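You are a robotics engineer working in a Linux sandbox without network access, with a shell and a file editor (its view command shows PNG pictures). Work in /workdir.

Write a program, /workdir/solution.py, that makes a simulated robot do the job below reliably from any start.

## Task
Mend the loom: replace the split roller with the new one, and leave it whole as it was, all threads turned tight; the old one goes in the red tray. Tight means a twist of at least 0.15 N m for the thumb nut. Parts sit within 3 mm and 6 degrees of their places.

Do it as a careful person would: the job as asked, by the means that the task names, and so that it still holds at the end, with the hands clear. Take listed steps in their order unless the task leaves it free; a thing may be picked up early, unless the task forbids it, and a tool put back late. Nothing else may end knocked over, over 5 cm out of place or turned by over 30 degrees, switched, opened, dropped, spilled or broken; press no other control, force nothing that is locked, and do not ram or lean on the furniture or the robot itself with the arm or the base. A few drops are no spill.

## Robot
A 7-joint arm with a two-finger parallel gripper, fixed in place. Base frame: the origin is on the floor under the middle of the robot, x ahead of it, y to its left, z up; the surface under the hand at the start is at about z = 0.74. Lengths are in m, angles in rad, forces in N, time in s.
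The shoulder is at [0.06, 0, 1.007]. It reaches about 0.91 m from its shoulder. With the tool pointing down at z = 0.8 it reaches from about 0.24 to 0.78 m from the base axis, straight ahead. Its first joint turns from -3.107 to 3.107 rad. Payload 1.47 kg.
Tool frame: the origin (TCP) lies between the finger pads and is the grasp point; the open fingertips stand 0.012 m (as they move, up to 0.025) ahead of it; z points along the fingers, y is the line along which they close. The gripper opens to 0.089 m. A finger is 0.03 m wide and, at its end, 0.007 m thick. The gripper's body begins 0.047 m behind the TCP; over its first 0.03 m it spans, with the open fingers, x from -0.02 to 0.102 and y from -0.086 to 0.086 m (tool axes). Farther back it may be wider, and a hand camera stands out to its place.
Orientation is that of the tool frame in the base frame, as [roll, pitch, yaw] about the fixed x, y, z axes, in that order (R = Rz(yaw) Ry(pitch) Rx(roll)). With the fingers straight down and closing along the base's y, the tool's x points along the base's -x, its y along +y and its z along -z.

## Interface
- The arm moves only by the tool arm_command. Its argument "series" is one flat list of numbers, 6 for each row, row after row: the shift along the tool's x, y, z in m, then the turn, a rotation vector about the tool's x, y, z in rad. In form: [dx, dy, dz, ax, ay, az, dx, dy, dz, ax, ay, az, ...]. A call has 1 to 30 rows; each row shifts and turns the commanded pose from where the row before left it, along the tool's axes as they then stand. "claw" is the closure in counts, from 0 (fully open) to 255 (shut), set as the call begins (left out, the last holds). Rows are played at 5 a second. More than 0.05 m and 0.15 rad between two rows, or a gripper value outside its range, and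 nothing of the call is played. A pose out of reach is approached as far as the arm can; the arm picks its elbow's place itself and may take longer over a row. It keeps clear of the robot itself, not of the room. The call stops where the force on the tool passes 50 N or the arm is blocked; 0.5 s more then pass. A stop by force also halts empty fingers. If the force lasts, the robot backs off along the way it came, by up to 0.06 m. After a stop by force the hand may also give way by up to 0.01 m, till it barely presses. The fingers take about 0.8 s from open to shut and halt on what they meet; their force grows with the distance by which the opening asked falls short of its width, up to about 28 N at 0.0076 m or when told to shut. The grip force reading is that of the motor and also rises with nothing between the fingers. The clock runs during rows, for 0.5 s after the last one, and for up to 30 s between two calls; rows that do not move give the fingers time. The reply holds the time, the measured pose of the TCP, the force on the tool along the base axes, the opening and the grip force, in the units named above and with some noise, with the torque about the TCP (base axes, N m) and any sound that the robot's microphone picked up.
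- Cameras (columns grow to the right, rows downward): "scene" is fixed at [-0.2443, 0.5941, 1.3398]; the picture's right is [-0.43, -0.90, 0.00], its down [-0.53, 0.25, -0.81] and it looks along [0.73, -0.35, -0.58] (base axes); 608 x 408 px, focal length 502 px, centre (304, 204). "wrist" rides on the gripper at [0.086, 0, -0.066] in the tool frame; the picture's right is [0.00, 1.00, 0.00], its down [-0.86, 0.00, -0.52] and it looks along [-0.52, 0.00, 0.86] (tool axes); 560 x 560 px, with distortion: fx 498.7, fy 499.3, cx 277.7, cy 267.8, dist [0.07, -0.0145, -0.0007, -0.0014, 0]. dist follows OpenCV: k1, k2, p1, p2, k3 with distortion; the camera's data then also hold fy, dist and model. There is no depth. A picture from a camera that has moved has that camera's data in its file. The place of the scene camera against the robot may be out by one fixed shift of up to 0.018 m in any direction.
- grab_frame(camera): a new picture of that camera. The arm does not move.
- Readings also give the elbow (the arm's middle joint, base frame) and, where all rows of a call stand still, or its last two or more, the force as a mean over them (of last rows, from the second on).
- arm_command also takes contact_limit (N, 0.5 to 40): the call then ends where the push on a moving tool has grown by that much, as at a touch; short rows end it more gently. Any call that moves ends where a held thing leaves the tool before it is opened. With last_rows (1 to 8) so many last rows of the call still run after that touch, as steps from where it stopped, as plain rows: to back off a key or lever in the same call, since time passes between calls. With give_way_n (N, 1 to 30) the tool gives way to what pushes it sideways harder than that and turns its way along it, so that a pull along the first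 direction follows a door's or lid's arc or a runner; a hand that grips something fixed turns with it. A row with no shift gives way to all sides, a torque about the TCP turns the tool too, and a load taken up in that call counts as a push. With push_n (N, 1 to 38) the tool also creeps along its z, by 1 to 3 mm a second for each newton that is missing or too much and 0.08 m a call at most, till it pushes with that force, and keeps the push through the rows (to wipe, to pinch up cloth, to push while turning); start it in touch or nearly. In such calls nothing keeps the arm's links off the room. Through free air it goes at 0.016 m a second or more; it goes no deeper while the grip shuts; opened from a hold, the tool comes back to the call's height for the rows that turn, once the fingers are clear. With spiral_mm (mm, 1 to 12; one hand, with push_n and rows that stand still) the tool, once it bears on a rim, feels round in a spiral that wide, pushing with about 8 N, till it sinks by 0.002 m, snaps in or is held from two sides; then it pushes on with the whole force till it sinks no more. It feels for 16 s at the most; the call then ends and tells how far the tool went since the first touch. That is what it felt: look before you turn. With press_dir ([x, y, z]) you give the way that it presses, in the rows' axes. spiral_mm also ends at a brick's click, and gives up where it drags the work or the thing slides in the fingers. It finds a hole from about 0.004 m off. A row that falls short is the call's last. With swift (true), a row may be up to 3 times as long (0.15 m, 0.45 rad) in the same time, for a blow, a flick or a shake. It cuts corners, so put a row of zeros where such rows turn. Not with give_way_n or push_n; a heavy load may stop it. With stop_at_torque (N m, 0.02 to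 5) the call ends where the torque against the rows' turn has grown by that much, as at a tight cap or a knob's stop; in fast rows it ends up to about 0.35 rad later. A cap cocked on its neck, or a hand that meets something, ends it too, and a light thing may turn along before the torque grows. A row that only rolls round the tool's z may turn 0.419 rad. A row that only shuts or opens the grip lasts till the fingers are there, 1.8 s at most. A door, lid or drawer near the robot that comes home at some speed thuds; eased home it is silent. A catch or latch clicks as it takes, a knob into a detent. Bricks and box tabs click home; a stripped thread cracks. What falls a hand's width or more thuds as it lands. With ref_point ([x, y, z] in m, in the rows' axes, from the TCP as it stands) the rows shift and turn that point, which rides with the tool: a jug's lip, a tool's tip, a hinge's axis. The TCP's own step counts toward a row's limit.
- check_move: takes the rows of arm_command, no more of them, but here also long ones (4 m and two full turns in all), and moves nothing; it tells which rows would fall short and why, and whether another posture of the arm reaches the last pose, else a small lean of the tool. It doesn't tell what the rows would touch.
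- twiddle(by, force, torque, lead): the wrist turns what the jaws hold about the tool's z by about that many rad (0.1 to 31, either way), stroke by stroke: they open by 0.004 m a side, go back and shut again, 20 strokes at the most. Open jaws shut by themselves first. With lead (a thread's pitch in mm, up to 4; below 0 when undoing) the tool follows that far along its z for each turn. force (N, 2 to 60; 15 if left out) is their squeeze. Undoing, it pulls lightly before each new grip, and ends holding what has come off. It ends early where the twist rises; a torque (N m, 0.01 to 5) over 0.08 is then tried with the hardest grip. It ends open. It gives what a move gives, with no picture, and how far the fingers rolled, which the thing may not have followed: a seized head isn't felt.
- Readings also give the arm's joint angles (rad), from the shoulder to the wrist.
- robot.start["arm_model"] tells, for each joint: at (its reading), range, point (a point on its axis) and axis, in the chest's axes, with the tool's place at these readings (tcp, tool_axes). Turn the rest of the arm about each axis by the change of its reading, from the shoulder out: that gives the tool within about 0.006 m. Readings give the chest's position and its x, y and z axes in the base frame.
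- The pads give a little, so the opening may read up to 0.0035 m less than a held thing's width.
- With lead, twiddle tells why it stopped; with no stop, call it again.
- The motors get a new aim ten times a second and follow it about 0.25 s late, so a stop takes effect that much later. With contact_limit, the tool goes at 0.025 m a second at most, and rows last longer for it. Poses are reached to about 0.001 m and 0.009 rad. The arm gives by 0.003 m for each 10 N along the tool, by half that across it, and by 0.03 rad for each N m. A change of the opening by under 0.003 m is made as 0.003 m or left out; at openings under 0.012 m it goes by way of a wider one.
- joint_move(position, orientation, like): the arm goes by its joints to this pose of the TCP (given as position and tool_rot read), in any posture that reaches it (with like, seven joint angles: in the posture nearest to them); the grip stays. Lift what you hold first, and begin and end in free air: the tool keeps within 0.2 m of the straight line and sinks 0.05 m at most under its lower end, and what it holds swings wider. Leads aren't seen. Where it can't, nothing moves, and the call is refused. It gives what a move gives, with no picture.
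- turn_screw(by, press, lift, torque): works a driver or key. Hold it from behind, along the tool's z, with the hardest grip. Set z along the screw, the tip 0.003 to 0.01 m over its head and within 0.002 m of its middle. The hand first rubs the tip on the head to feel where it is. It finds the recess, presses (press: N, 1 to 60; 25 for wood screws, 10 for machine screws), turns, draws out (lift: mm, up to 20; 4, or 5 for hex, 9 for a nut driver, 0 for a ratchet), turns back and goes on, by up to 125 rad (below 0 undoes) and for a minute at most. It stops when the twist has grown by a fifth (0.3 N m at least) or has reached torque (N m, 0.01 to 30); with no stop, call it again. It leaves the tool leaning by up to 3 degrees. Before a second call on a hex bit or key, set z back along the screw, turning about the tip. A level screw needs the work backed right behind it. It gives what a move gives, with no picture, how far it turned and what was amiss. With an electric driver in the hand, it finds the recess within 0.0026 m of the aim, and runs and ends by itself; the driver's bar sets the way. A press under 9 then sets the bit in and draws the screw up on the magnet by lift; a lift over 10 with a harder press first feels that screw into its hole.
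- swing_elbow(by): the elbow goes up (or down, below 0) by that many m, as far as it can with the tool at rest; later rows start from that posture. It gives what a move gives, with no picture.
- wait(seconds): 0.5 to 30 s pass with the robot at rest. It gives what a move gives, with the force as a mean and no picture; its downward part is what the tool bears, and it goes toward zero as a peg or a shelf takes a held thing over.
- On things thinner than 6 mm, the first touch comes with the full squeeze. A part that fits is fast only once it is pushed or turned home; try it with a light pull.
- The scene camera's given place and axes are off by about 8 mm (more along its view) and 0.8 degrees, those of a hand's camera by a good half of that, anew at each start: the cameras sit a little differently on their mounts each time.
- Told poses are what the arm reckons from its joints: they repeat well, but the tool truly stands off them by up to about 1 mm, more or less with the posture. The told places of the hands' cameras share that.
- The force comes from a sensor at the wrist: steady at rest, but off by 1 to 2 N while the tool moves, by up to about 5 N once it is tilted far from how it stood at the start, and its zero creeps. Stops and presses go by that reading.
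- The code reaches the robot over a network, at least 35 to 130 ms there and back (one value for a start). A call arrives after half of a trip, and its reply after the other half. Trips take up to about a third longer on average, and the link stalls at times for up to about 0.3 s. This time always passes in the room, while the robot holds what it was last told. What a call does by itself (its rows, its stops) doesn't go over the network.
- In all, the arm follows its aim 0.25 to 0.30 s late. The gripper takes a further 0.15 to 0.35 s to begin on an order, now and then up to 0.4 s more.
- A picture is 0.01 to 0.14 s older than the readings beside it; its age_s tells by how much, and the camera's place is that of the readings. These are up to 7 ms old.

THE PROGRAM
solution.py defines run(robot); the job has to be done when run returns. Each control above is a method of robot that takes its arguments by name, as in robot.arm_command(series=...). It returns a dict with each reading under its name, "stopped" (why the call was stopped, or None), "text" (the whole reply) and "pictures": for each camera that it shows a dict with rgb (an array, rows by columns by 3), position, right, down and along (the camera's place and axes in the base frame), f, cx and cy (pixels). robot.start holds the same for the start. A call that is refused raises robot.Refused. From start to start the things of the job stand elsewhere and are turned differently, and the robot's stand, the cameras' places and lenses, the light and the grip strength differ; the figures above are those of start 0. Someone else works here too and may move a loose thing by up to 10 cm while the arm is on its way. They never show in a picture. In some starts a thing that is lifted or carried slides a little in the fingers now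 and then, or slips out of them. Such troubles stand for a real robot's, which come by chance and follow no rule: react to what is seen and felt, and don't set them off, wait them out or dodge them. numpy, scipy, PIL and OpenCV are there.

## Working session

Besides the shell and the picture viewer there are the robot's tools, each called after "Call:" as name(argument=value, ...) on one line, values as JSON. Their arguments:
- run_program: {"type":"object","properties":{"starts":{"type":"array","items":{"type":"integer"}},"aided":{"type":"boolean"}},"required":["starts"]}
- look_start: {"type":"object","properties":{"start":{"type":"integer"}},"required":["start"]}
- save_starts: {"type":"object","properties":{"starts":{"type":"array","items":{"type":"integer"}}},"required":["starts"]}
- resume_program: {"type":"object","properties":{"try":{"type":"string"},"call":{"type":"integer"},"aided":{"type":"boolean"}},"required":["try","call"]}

Start 0 reads:
time_s: 0.0
position: [0.4197, 0.3306, 1.0652]
tool_rot: [3.141, 0.002, 3.141]
wrist_force: [0.0, 0.0, 0.0]
ft_torque: [0.0, 0.0, 0.0]
grip_width: 0.0888
grasp_force: 0.1
joint angles: [0.712, 0.03, 0.033, 1.724, -0.003, 1.384, -2.398]
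elbow: [0.1051, 0.0409, 1.2981]
chest position: [-0.0, -0.0001, 1.0069]
chest axes: [[1.0, 0.0, 0.0], [0.0, 1.0, 0.0], [0.0, 0.0, 1.0]]
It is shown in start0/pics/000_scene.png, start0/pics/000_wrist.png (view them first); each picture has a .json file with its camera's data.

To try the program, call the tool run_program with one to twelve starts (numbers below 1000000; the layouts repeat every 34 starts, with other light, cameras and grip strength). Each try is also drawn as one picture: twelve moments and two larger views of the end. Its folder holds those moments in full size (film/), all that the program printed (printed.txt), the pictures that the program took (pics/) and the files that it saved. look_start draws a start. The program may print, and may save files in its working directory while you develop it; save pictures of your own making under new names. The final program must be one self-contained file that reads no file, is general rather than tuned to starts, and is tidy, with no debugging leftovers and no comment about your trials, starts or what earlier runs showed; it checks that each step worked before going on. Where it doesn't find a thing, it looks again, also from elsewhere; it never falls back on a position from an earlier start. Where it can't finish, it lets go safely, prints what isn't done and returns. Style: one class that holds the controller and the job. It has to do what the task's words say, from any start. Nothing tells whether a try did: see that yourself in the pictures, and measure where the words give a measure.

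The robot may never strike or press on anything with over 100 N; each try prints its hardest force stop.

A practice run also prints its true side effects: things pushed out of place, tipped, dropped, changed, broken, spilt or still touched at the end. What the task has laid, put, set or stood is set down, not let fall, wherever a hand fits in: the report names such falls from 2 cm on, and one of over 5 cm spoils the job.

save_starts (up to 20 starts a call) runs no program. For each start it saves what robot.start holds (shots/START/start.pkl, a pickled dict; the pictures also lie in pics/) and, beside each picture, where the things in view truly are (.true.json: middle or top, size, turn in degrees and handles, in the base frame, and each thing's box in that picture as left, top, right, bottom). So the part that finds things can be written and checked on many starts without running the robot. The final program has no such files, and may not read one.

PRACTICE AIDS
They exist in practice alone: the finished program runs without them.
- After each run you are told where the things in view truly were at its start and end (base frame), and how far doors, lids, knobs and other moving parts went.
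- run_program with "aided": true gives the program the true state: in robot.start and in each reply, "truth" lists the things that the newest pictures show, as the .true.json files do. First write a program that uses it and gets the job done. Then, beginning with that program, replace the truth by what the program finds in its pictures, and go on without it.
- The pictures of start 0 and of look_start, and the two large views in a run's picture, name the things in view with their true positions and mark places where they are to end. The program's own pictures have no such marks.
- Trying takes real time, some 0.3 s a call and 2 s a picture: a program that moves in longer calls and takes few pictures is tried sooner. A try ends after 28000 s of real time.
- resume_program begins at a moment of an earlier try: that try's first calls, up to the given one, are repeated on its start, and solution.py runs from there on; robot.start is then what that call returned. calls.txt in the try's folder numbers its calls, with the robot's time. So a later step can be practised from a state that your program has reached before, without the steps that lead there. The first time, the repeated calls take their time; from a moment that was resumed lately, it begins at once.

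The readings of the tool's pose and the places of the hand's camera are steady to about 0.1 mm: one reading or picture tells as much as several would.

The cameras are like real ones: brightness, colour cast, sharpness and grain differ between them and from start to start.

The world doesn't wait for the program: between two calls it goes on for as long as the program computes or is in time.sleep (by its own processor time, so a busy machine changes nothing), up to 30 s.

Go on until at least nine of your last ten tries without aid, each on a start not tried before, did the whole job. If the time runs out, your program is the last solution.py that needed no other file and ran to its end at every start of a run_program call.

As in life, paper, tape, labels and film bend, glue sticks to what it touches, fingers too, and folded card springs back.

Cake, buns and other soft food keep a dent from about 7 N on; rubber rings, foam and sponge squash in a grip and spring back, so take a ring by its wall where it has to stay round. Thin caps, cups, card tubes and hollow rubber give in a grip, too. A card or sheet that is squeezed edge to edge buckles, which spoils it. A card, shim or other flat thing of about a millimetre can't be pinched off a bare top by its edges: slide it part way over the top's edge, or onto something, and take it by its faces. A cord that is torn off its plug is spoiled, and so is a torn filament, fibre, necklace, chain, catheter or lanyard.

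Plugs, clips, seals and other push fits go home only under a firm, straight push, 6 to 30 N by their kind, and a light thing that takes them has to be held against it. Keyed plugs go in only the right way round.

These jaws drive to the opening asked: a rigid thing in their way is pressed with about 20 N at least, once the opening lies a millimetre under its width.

```bash
cd /workdir; ls -laR . | head -50; cat start0/pics/*.json; nproc; python3 -c "import numpy, scipy, cv2, PIL; print(numpy.__version__, scipy.__version__, cv2.__version__, PIL.__version__)"; python3 --version
```

```text
.:
total 16
drwxr-xr-x  4 agent agent 4096 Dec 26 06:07 .
drwxr-xr-x 22 root  root  4096 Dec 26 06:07 ..
drwxr-xr-x  2 agent agent 4096 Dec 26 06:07 pics
drwxr-xr-x  3 agent agent 4096 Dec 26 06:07 start0

./pics:
total 8
drwxr-xr-x 2 agent agent 4096 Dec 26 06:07 .
drwxr-xr-x 4 agent agent 4096 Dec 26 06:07 ..

./start0:
total 12
drwxr-xr-x 3 agent agent 4096 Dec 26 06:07 .
drwxr-xr-x 4 agent agent 4096 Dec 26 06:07 ..
drwxr-xr-x 2 agent agent 4096 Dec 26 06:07 pics

./start0/pics:
total 880
drwxr-xr-x 2 agent agent   4096 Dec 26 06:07 .
drwxr-xr-x 3 agent agent   4096 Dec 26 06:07 ..
-rw-r--r-- 1 agent agent    199 Jan  1  1970 000_scene.json
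-rw-r--r-- 1 agent agent 418186 Jan  1  1970 000_scene.png
-rw-r--r-- 1 agent agent    273 Jan  1  1970 000_wrist.json
-rw-r--r-- 1 agent agent 459287 Jan  1  1970 000_wrist.png
{"position": [-0.2443, 0.5941, 1.3398], "right": [-0.4339, -0.901, 0.0], "down": [-0.5256, 0.2531, -0.8122], "along": [0.7318, -0.3524, -0.5834], "f": 502.1, "cx": 304.0, "cy": 204.0, "age_s": 0.066}{"position": [0.3325, 0.331, 1.1308], "right": [-0.0003, 1.0, -0.0006], "down": [0.8547, 0.0005, 0.5191], "along": [0.5191, -0.0003, -0.8547], "f": 498.7, "cx": 277.7, "cy": 267.8, "fy": 499.3, "dist": [0.07, -0.0145, -0.0007, -0.0014, 0], "model": "radial", "age_s": 0.05}2
2.3.5 1.16.1 4.12.0 12.3.0
Python 3.13.15
```

View /workdir/start0/pics/000_scene.png

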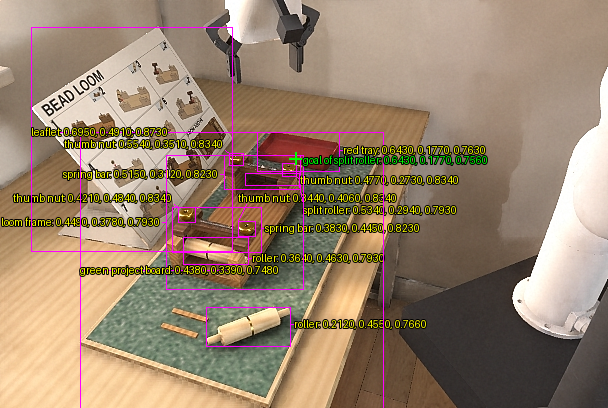

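View /workdir/start0/pics/000_wrist.png

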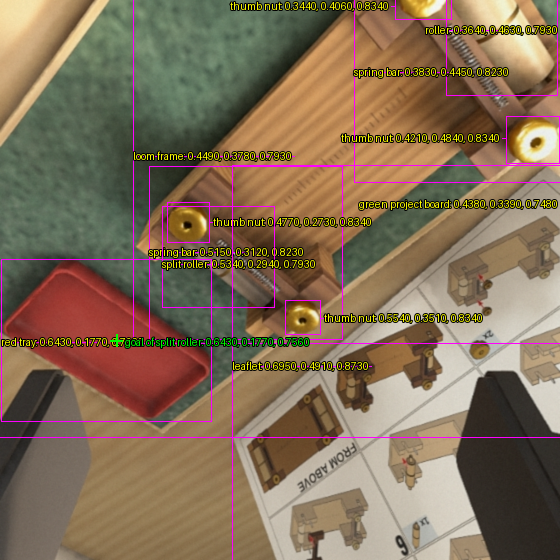

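Call:
save_starts(starts=[0,1,2,3,4,5,6,7,8,9,10,11,12,13,14,15,16,17,18,19])

```text
shots/0: start.pkl, pics/000_scene.true.json, pics/000_wrist.true.json
shots/1: start.pkl, pics/000_scene.true.json, pics/000_wrist.true.json
shots/2: start.pkl, pics/000_scene.true.json, pics/000_wrist.true.json
shots/3: start.pkl, pics/000_scene.true.json, pics/000_wrist.true.json
shots/4: start.pkl, pics/000_scene.true.json, pics/000_wrist.true.json
shots/5: start.pkl, pics/000_scene.true.json, pics/000_wrist.true.json
shots/6: start.pkl, pics/000_scene.true.json, pics/000_wrist.true.json
shots/7: start.pkl, pics/000_scene.true.json, pics/000_wrist.true.json
shots/8: start.pkl, pics/000_scene.true.json, pics/000_wrist.true.json
shots/9: start.pkl, pics/000_scene.true.json, pics/000_wrist.true.json
shots/10: start.pkl, pics/000_scene.true.json, pics/000_wrist.true.json
shots/11: start.pkl, pics/000_scene.true.json, pics/000_wrist.true.json
shots/12: start.pkl, pics/000_scene.true.json, pics/000_wrist.true.json
shots/13: start.pkl, pics/000_scene.true.json, pics/000_wrist.true.json
shots/14: start.pkl, pics/000_scene.true.json, pics/000_wrist.true.json
shots/15: start.pkl, pics/000_scene.true.json, pics/000_wrist.true.json
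shots/16: start.pkl, pics/000_scene.true.json, pics/000_wrist.true.json
shots/17: start.pkl, pics/000_scene.true.json, pics/000_wrist.true.json
shots/18: start.pkl, pics/000_scene.true.json, pics/000_wrist.true.json
shots/19: start.pkl, pics/000_scene.true.json, pics/000_wrist.true.json
```

```bash
cd /workdir; ls -R shots | head -30; cat shots/0/pics/*.true.json
```

```text
shots:
0
1
10
11
12
13
14
15
16
17
18
19
2
3
4
5
6
7
8
9

shots/0:
pics
start.pkl

shots/0/pics:
000_scene.json
000_scene.png
000_scene.true.json
{"time_s": 0.0, "things": [{"name": "roller", "centre": [0.364, 0.463, 0.793], "size": [0.128, 0.028, 0.028], "yaw": 45.0, "tilt": 6, "foot_top_z": [0.778, 0.808], "box": [183, 237, 248, 264]}, {"name": "spring bar", "centre": [0.383, 0.445, 0.823], "size": [0.064, 0.132, 0.018], "yaw": -45.0, "tilt": 0, "foot_top_z": [0.814, 0.832], "box": [172, 207, 261, 252]}, {"name": "roller", "centre": [0.212, 0.455, 0.766], "size": [0.128, 0.028, 0.028], "yaw": -89.0, "tilt": 9, "foot_top_z": [0.75, 0.782], "box": [206, 307, 290, 346]}, {"name": "spring bar", "centre": [0.515, 0.312, 0.823], "size": [0.064, 0.132, 0.018], "yaw": -45.0, "tilt": 0, "foot_top_z": [0.814, 0.832], "box": [224, 155, 300, 189]}, {"name": "thumb nut", "centre": [0.344, 0.406, 0.834], "size": [0.026, 0.026, 0.016], "yaw": -45.0, "tilt": 0, "foot_top_z": [0.826, 0.842], "box": [238, 221, 255, 236]}, {"name": "thumb nut", "centre": [0.421, 0.484, 0.834], "size": [0.026, 0.026, 0.016], "yaw": -45.0, "tilt": 0, "foot_top_z": [0.826, 0.842], "box": [178, 207, 195, 222]}, {"name": "thumb nut", "centre": [0.477, 0.273, 0.834], "size": [0.026, 0.026, 0.016], "yaw": -45.0, "tilt": 0, "foot_top_z": [0.826, 0.842], "box": [282, 163, 296, 176]}, {"name": "thumb nut", "centre": [0.554, 0.351, 0.834], "size":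 [0.026, 0.026, 0.016], "yaw": -45.0, "tilt": 0, "foot_top_z": [0.826, 0.842], "box": [229, 153, 243, 165]}, {"name": "split roller", "centre": [0.534, 0.294, 0.793], "size": [0.128, 0.028, 0.028], "yaw": 45.0, "tilt": 6, "foot_top_z": [0.778, 0.808], "box": [245, 173, 299, 185]}, {"name": "scrap tray", "top": [0.643, 0.177, 0.756], "size": [0.094, 0.164], "yaw": -45.0}, {"name": "loom frame", "centre": [0.449, 0.378, 0.793], "size": [0.296, 0.128, 0.083], "yaw": -45.0, "tilt": 0, "foot_top_z": [0.752, 0.835], "box": [166, 155, 303, 289]}, {"name": "green project board", "centre": [0.438, 0.339, 0.748], "size": [0.68, 0.3, 0.016], "yaw": -45.0, "tilt": 0, "foot_top_z": [0.74, 0.756], "box": [80, 132, 383, 408]}, {"name": "leaflet", "centre": [0.695, 0.491, 0.873], "size": [0.42, 0.193, 0.265], "yaw": -39.0, "tilt": 0, "foot_top_z": [0.74, 1.005], "box": [31, 27, 232, 251]}, {"name": "red tray", "centre": [0.643, 0.177, 0.763], "size": [0.1, 0.17, 0.022], "yaw": -45.0, "tilt": 0, "foot_top_z": [0.752, 0.774], "box": [257, 132, 339, 171]}]}{"time_s": 0.0, "things": [{"name": "roller", "centre": [0.364, 0.463, 0.793], "size": [0.128, 0.028, 0.028], "yaw": 45.0, "tilt": 6, "foot_top_z": [0.778, 0.808], "box": [446, -33, 557, 95]}, {"name": "spring bar", "centre": [0.383, 0.445, 0.823], "size": [0.064, 0.132, 0.018], "yaw": -45.0, "tilt": 0, "foot_top_z": [0.814, 0.832], "box": [354, -33, 578, 182]}, {"name": "roller", "centre": [0.212, 0.455, 0.766], "size": [0.128, 0.028, 0.028], "yaw": -89.0, "tilt": 9, "foot_top_z": [0.75, 0.782]}, {"name": "spring bar", "centre": [0.515, 0.312, 0.823], "size": [0.064, 0.132, 0.018], "yaw": -45.0, "tilt": 0, "foot_top_z": [0.814, 0.832], "box": [149, 166, 342, 339]}, {"name": "thumb nut", "centre": [0.344, 0.406, 0.834], "size": [0.026, 0.026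, 0.016], "yaw": -45.0, "tilt": 0, "foot_top_z": [0.826, 0.842], "box": [395, -30, 451, 19]}, {"name": "thumb nut", "centre": [0.421, 0.484, 0.834], "size": [0.026, 0.026, 0.016], "yaw": -45.0, "tilt": 0, "foot_top_z": [0.826, 0.842], "box": [506, 116, 559, 163]}, {"name": "thumb nut", "centre": [0.477, 0.273, 0.834], "size": [0.026, 0.026, 0.016], "yaw": -45.0, "tilt": 0, "foot_top_z": [0.826, 0.842], "box": [167, 202, 209, 242]}, {"name": "thumb nut", "centre": [0.554, 0.351, 0.834], "size": [0.026, 0.026, 0.016], "yaw": -45.0, "tilt": 0, "foot_top_z": [0.826, 0.842], "box": [285, 300, 320, 334]}, {"name": "split roller", "centre": [0.534, 0.294, 0.793], "size": [0.128, 0.028, 0.028], "yaw": 45.0, "tilt": 6, "foot_top_z": [0.778, 0.808], "box": [162, 206, 274, 307]}, {"name": "scrap tray", "top": [0.643, 0.177, 0.756], "size": [0.094, 0.164], "yaw": -45.0}, {"name": "loom frame", "centre": [0.449, 0.378, 0.793], "size": [0.296, 0.128, 0.083], "yaw": -45.0, "tilt": 0, "foot_top_z": [0.752, 0.835], "box": [133, -33, 578, 343]}, {"name": "green project board", "centre": [0.438, 0.339, 0.748], "size": [0.68, 0.3, 0.016], "yaw": -45.0, "tilt": 0, "foot_top_z": [0.74, 0.756], "box": [-24, -34, 578, 437]}, {"name": "leaflet", "centre": [0.695, 0.491, 0.873], "size": [0.42, 0.193, 0.265], "yaw": -39.0, "tilt": 0, "foot_top_z": [0.74, 1.005], "box": [232, 165, 577, 568]}, {"name": "red tray", "centre": [0.643, 0.177, 0.763], "size": [0.1, 0.17, 0.022], "yaw": -45.0, "tilt": 0, "foot_top_z": [0.752, 0.774], "box": [1, 259, 211, 421]}]}
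```

Call:
save_starts(starts=[20,21,22,23,24,25,26,27,28,29,30,31,32,33])

```text
shots/20: start.pkl, pics/000_scene.true.json, pics/000_wrist.true.json
shots/21: start.pkl, pics/000_scene.true.json, pics/000_wrist.true.json
shots/22: start.pkl, pics/000_scene.true.json, pics/000_wrist.true.json
shots/23: start.pkl, pics/000_scene.true.json, pics/000_wrist.true.json
shots/24: start.pkl, pics/000_scene.true.json, pics/000_wrist.true.json
shots/25: start.pkl, pics/000_scene.true.json, pics/000_wrist.true.json
shots/26: start.pkl, pics/000_scene.true.json, pics/000_wrist.true.json
shots/27: start.pkl, pics/000_scene.true.json, pics/000_wrist.true.json
shots/28: start.pkl, pics/000_scene.true.json, pics/000_wrist.true.json
shots/29: start.pkl, pics/000_scene.true.json, pics/000_wrist.true.json
shots/30: start.pkl, pics/000_scene.true.json, pics/000_wrist.true.json
shots/31: start.pkl, pics/000_scene.true.json, pics/000_wrist.true.json
shots/32: start.pkl, pics/000_scene.true.json, pics/000_wrist.true.json
shots/33: start.pkl, pics/000_scene.true.json, pics/000_wrist.true.json
```

```bash
cd /workdir; mkdir -p view; cat > show.py <<'E'
import sys
from PIL import Image
def mont(files,out,cols=3,scale=1.0):
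    ims=[Image.open(f).convert('RGB') for f in files]
    w=max(i.width for i in ims);h=max(i.height for i in ims)
    rows=(len(ims)+cols-1)//cols
    M=Image.new('RGB',(w*cols,h*rows))
    for k,i in enumerate(ims): M.paste(i,((k%cols)*w,(k//cols)*h))
    if scale!=1: M=M.resize((int(M.width*scale),int(M.height*scale)),Image.LANCZOS)
    M.save(out)
if __name__=='__main__':
    mont(sys.argv[4:],sys.argv[1],int(sys.argv[2]),float(sys.argv[3]))
E
python3 show.py view/a.png 1 2.5 shots/0/pics/000_scene.png
python3 show.py view/b.png 3 1 shots/{1,2,3,4,5,6,7,8,9}/pics/000_scene.png
python3 - <<'E'
import pickle
d=pickle.load(open('/workdir/shots/0/start.pkl','rb'))
for k,v in d.items():
    if k=='pictures':
        for c,p in v.items(): print(c,{a:(b if a!='rgb' else b.shape) for a,b in p.items()})
    else: print(k,v)
E
```

```text
stopped None
text time_s: 0.0
position: [0.4197, 0.3306, 1.0652]
tool_rot: [3.141, 0.002, 3.141]
wrist_force: [0.0, 0.0, 0.0]
ft_torque: [0.0, 0.0, 0.0]
grip_width: 0.0888
grasp_force: 0.1
joint angles: [0.712, 0.03, 0.033, 1.724, -0.003, 1.384, -2.398]
elbow: [0.1051, 0.0409, 1.2981]
chest position: [-0.0, -0.0001, 1.0069]
chest axes: [[1.0, 0.0, 0.0], [0.0, 1.0, 0.0], [0.0, 0.0, 1.0]]
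time_s 0.0
position [0.4197, 0.3306, 1.0652]
tool_rot [3.141, 0.002, 3.141]
wrist_force [0.0, 0.0, 0.0]
ft_torque [0.0, 0.0, 0.0]
grip_width 0.0888
grasp_force 0.1
joint angles [0.712, 0.03, 0.033, 1.724, -0.003, 1.384, -2.398]
elbow [0.1051, 0.0409, 1.2981]
chest position [-0.0, -0.0001, 1.0069]
chest axes [[1.0, 0.0, 0.0], [0.0, 1.0, 0.0], [0.0, 0.0, 1.0]]
scene {'position': array([-0.2443,  0.5941,  1.3398]), 'right': array([-0.4339, -0.901 ,  0.    ]), 'down': array([-0.5256,  0.2531, -0.8122]), 'along': array([ 0.7318, -0.3524, -0.5834]), 'f': 502.1, 'cx': 304.0, 'cy': 204.0, 'age_s': 0.066, 'rgb': (408, 608, 3)}
wrist {'position': array([0.3325, 0.331 , 1.1308]), 'right': array([-3.e-04,  1.e+00, -6.e-04]), 'down': array([8.547e-01, 5.000e-04, 5.191e-01]), 'along': array([ 5.191e-01, -3.000e-04, -8.547e-01]), 'f': 498.7, 'cx': 277.7, 'cy': 267.8, 'fy': 499.3, 'dist': array([ 0.07  , -0.0145, -0.0007, -0.0014,  0.    ]), 'model': 'radial', 'age_s': 0.05, 'rgb': (560, 560, 3)}
arm_model {'at': [0.71157, 0.02985, 0.03316, 1.72508, -0.00279, 1.38474, -2.39721], 'range': [[-3.05433, 3.05433], [-2.02458, 2.05949], [-3.05433, 3.05433], [-0.05236, 3.15905], [-3.05433, 3.05433], [-1.65806, 3.10669], [-3.05433, 3.05433]], 'point': [[0.06, 0.0, 0.0], [0.06, 0.0, 0.0], [0.0666, 0.0057, 0.2929], [0.1052, 0.0413, 0.2913], [0.3633, 0.2791, 0.3047], [0.3633, 0.2791, 0.3047], [0.4194, 0.3306, 0.2079]], 'axis': [[0.0, 0.0, 1.0], [-0.653, 0.7573, 0.0], [0.0226, 0.0195, 0.9996], [-0.6777, 0.7353, 0.001], [0.7228, 0.6664, -0.1832], [-0.6781, 0.735, -0.0018], [0.0025, -0.0001, -1.0]], 'slides': [False, False, False, False, False, False, False], 'tcp': [0.4197, 0.3306, 0.0581], 'tool_axes': [[-1.0, -0.0009, -0.0025], [-0.0009, 1.0, -0.0001], [0.0025, -0.0001, -1.0]]}
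```

View /workdir/view/a.png

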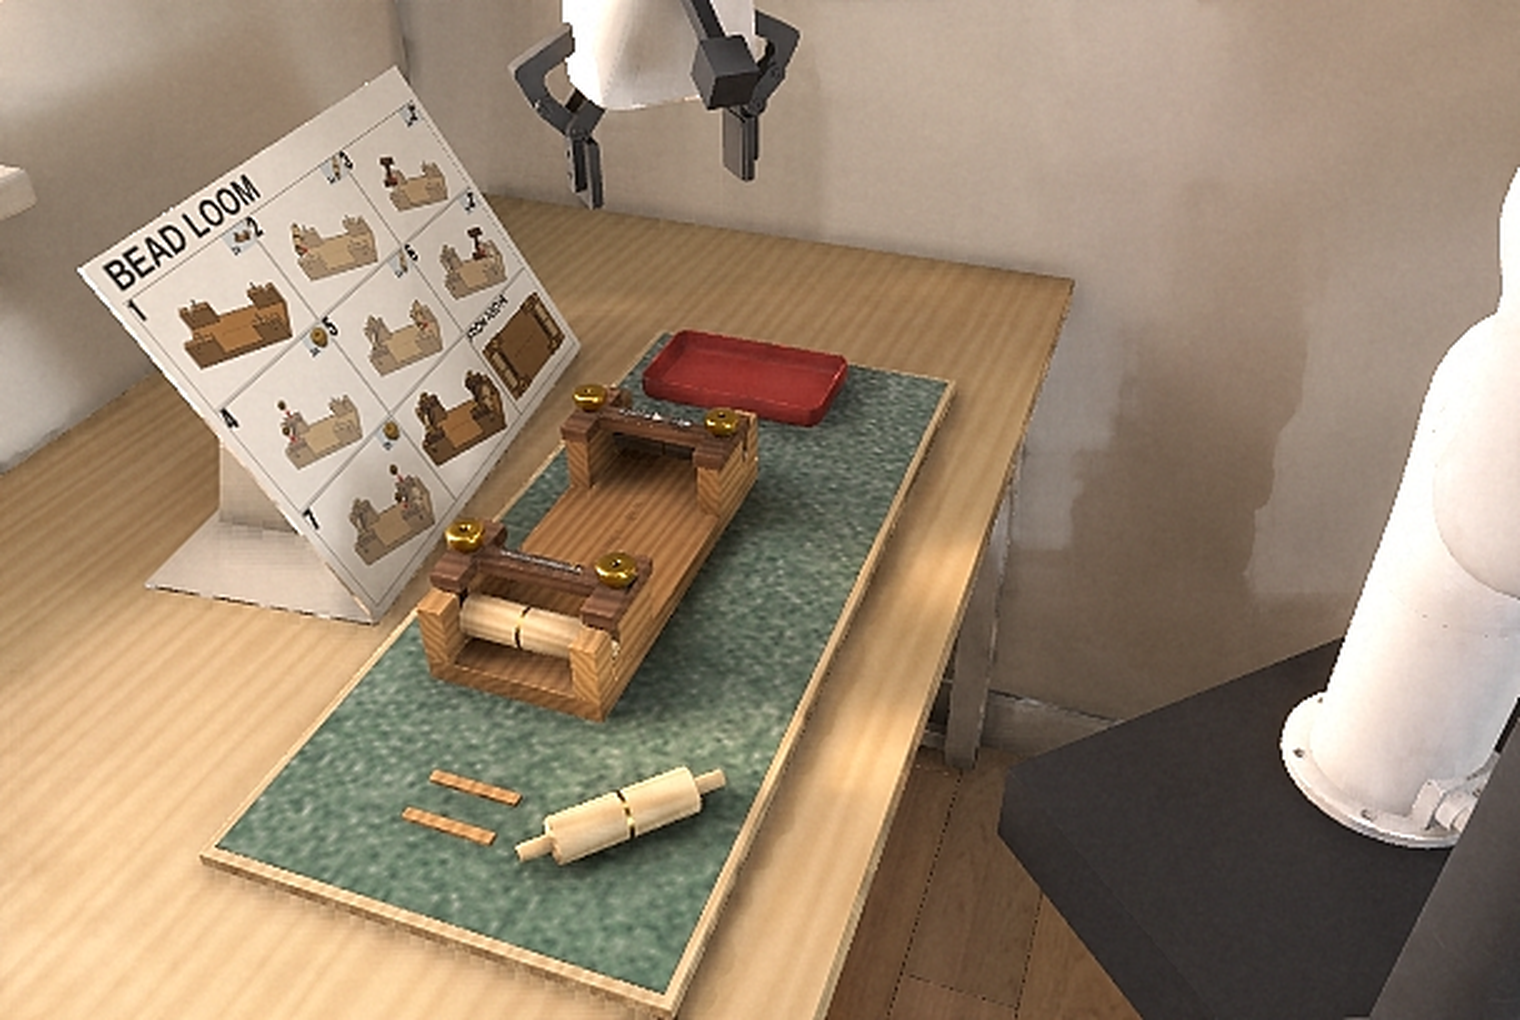

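View /workdir/view/b.png

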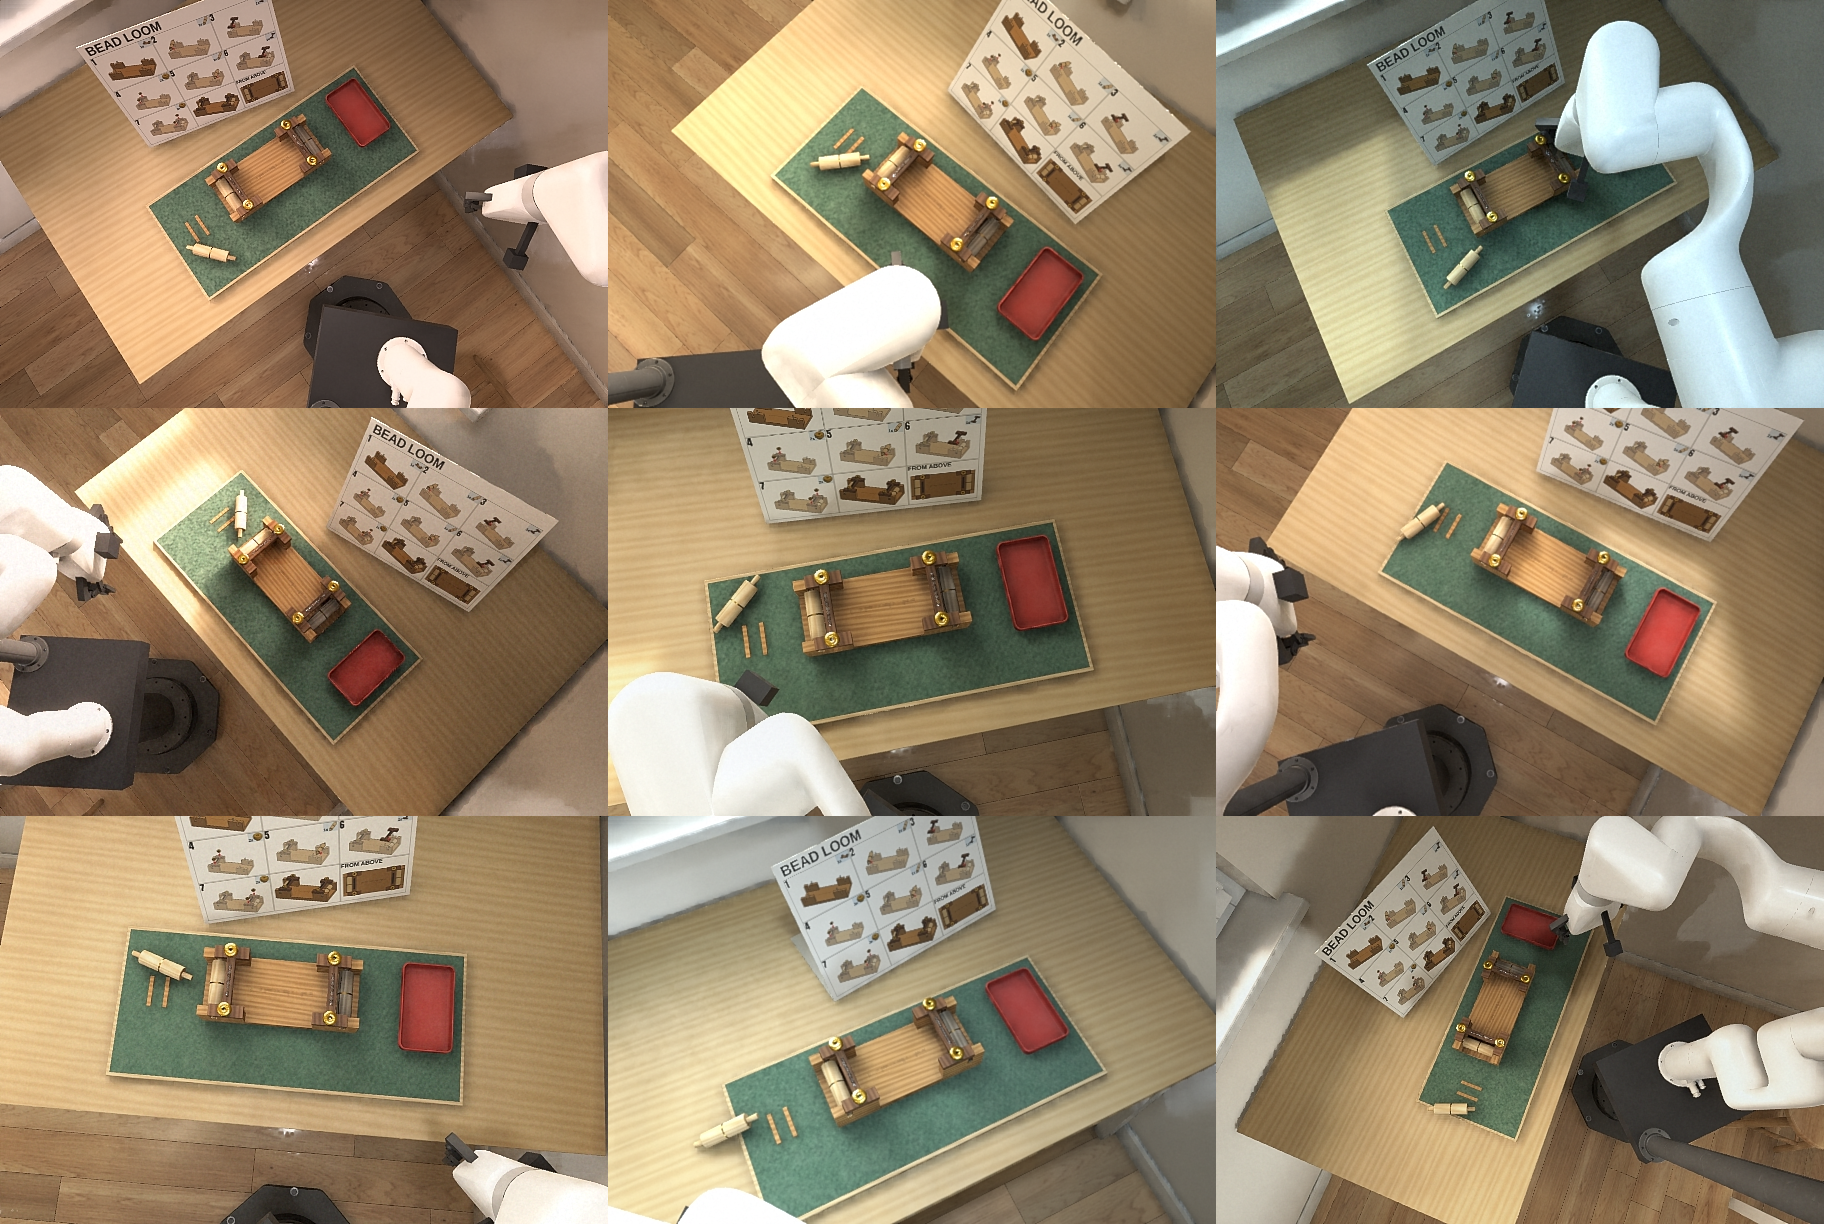

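```bash
cd /workdir; python3 show.py view/b.png 3 1 shots/{10,11,12,13,14,15,16,17,18,19,20,21}/pics/000_scene.png;  python3 show.py view/c.png 3 1 shots/{22,23,24,25,26,27,28,29,30,31,32,33}/pics/000_scene.png
cat > tab.py <<'E'
import json,pickle,numpy as np
for s in range(34):
    T={}
    for c in ('scene','wrist'):
        for t in json.load(open(f'shots/{s}/pics/000_{c}.true.json'))['things']:
            T[(t['name'],tuple(t.get('centre',t.get('top'))))]=t
    T=list(T.values())
    d=pickle.load(open(f'shots/{s}/start.pkl','rb'))
    L=[t for t in T if t['name']=='loom frame'][0]
    c=np.array(L['centre']);a=np.radians(L['yaw']);R=np.array([[np.cos(a),np.sin(a),0],[-np.sin(a),np.cos(a),0],[0,0,1]])
    def loc(t): return np.round((R@(np.array(t['centre'])-c))*1000).astype(int).tolist()
    o=f"{s:2d} tcp {np.round(d['position'],2).tolist()} {np.round(d['tool_rot'],2).tolist()} loom {L['centre']} {L['yaw']} r={np.hypot(*c[:2]):.2f}"
    for t in T:
        if t['name'] in('roller','split roller','red tray','leaflet','green project board'):
            if t['name']=='roller' and abs(loc(t)[2])<5: continue
            o+=f" | {t['name'][:3]} {loc(t)} {t['yaw']-L['yaw']:.0f} t{t['tilt']}"
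    print(o, set(t['name'] for t in T)-{'roller','split roller','red tray','leaflet','green project board','loom frame','thumb nut','spring bar','scrap tray'})
E
python3 tab.py
```

```text
 0 tcp [0.42, 0.33, 1.07] [3.14, 0.0, 3.14] loom [0.449, 0.378, 0.793] -45.0 r=0.59 | rol [-222, -113, -27] -44 t9 | spl [120, 1, 0] 90 t6 | gre [20, -35, -45] 0 t0 | lea [94, 254, 80] 6 t0 | red [279, -5, -30] 0 t0 set()Traceback (most recent call last):
  File "/workdir/tab.py", line 9, in <module>
    L=[t for t in T if t['name']=='loom frame'][0]
      ~~~~~~~~~~~~~~~~~~~~~~~~~~~~~~~~~~~~~~~~~^^^
IndexError: list index out of range
```

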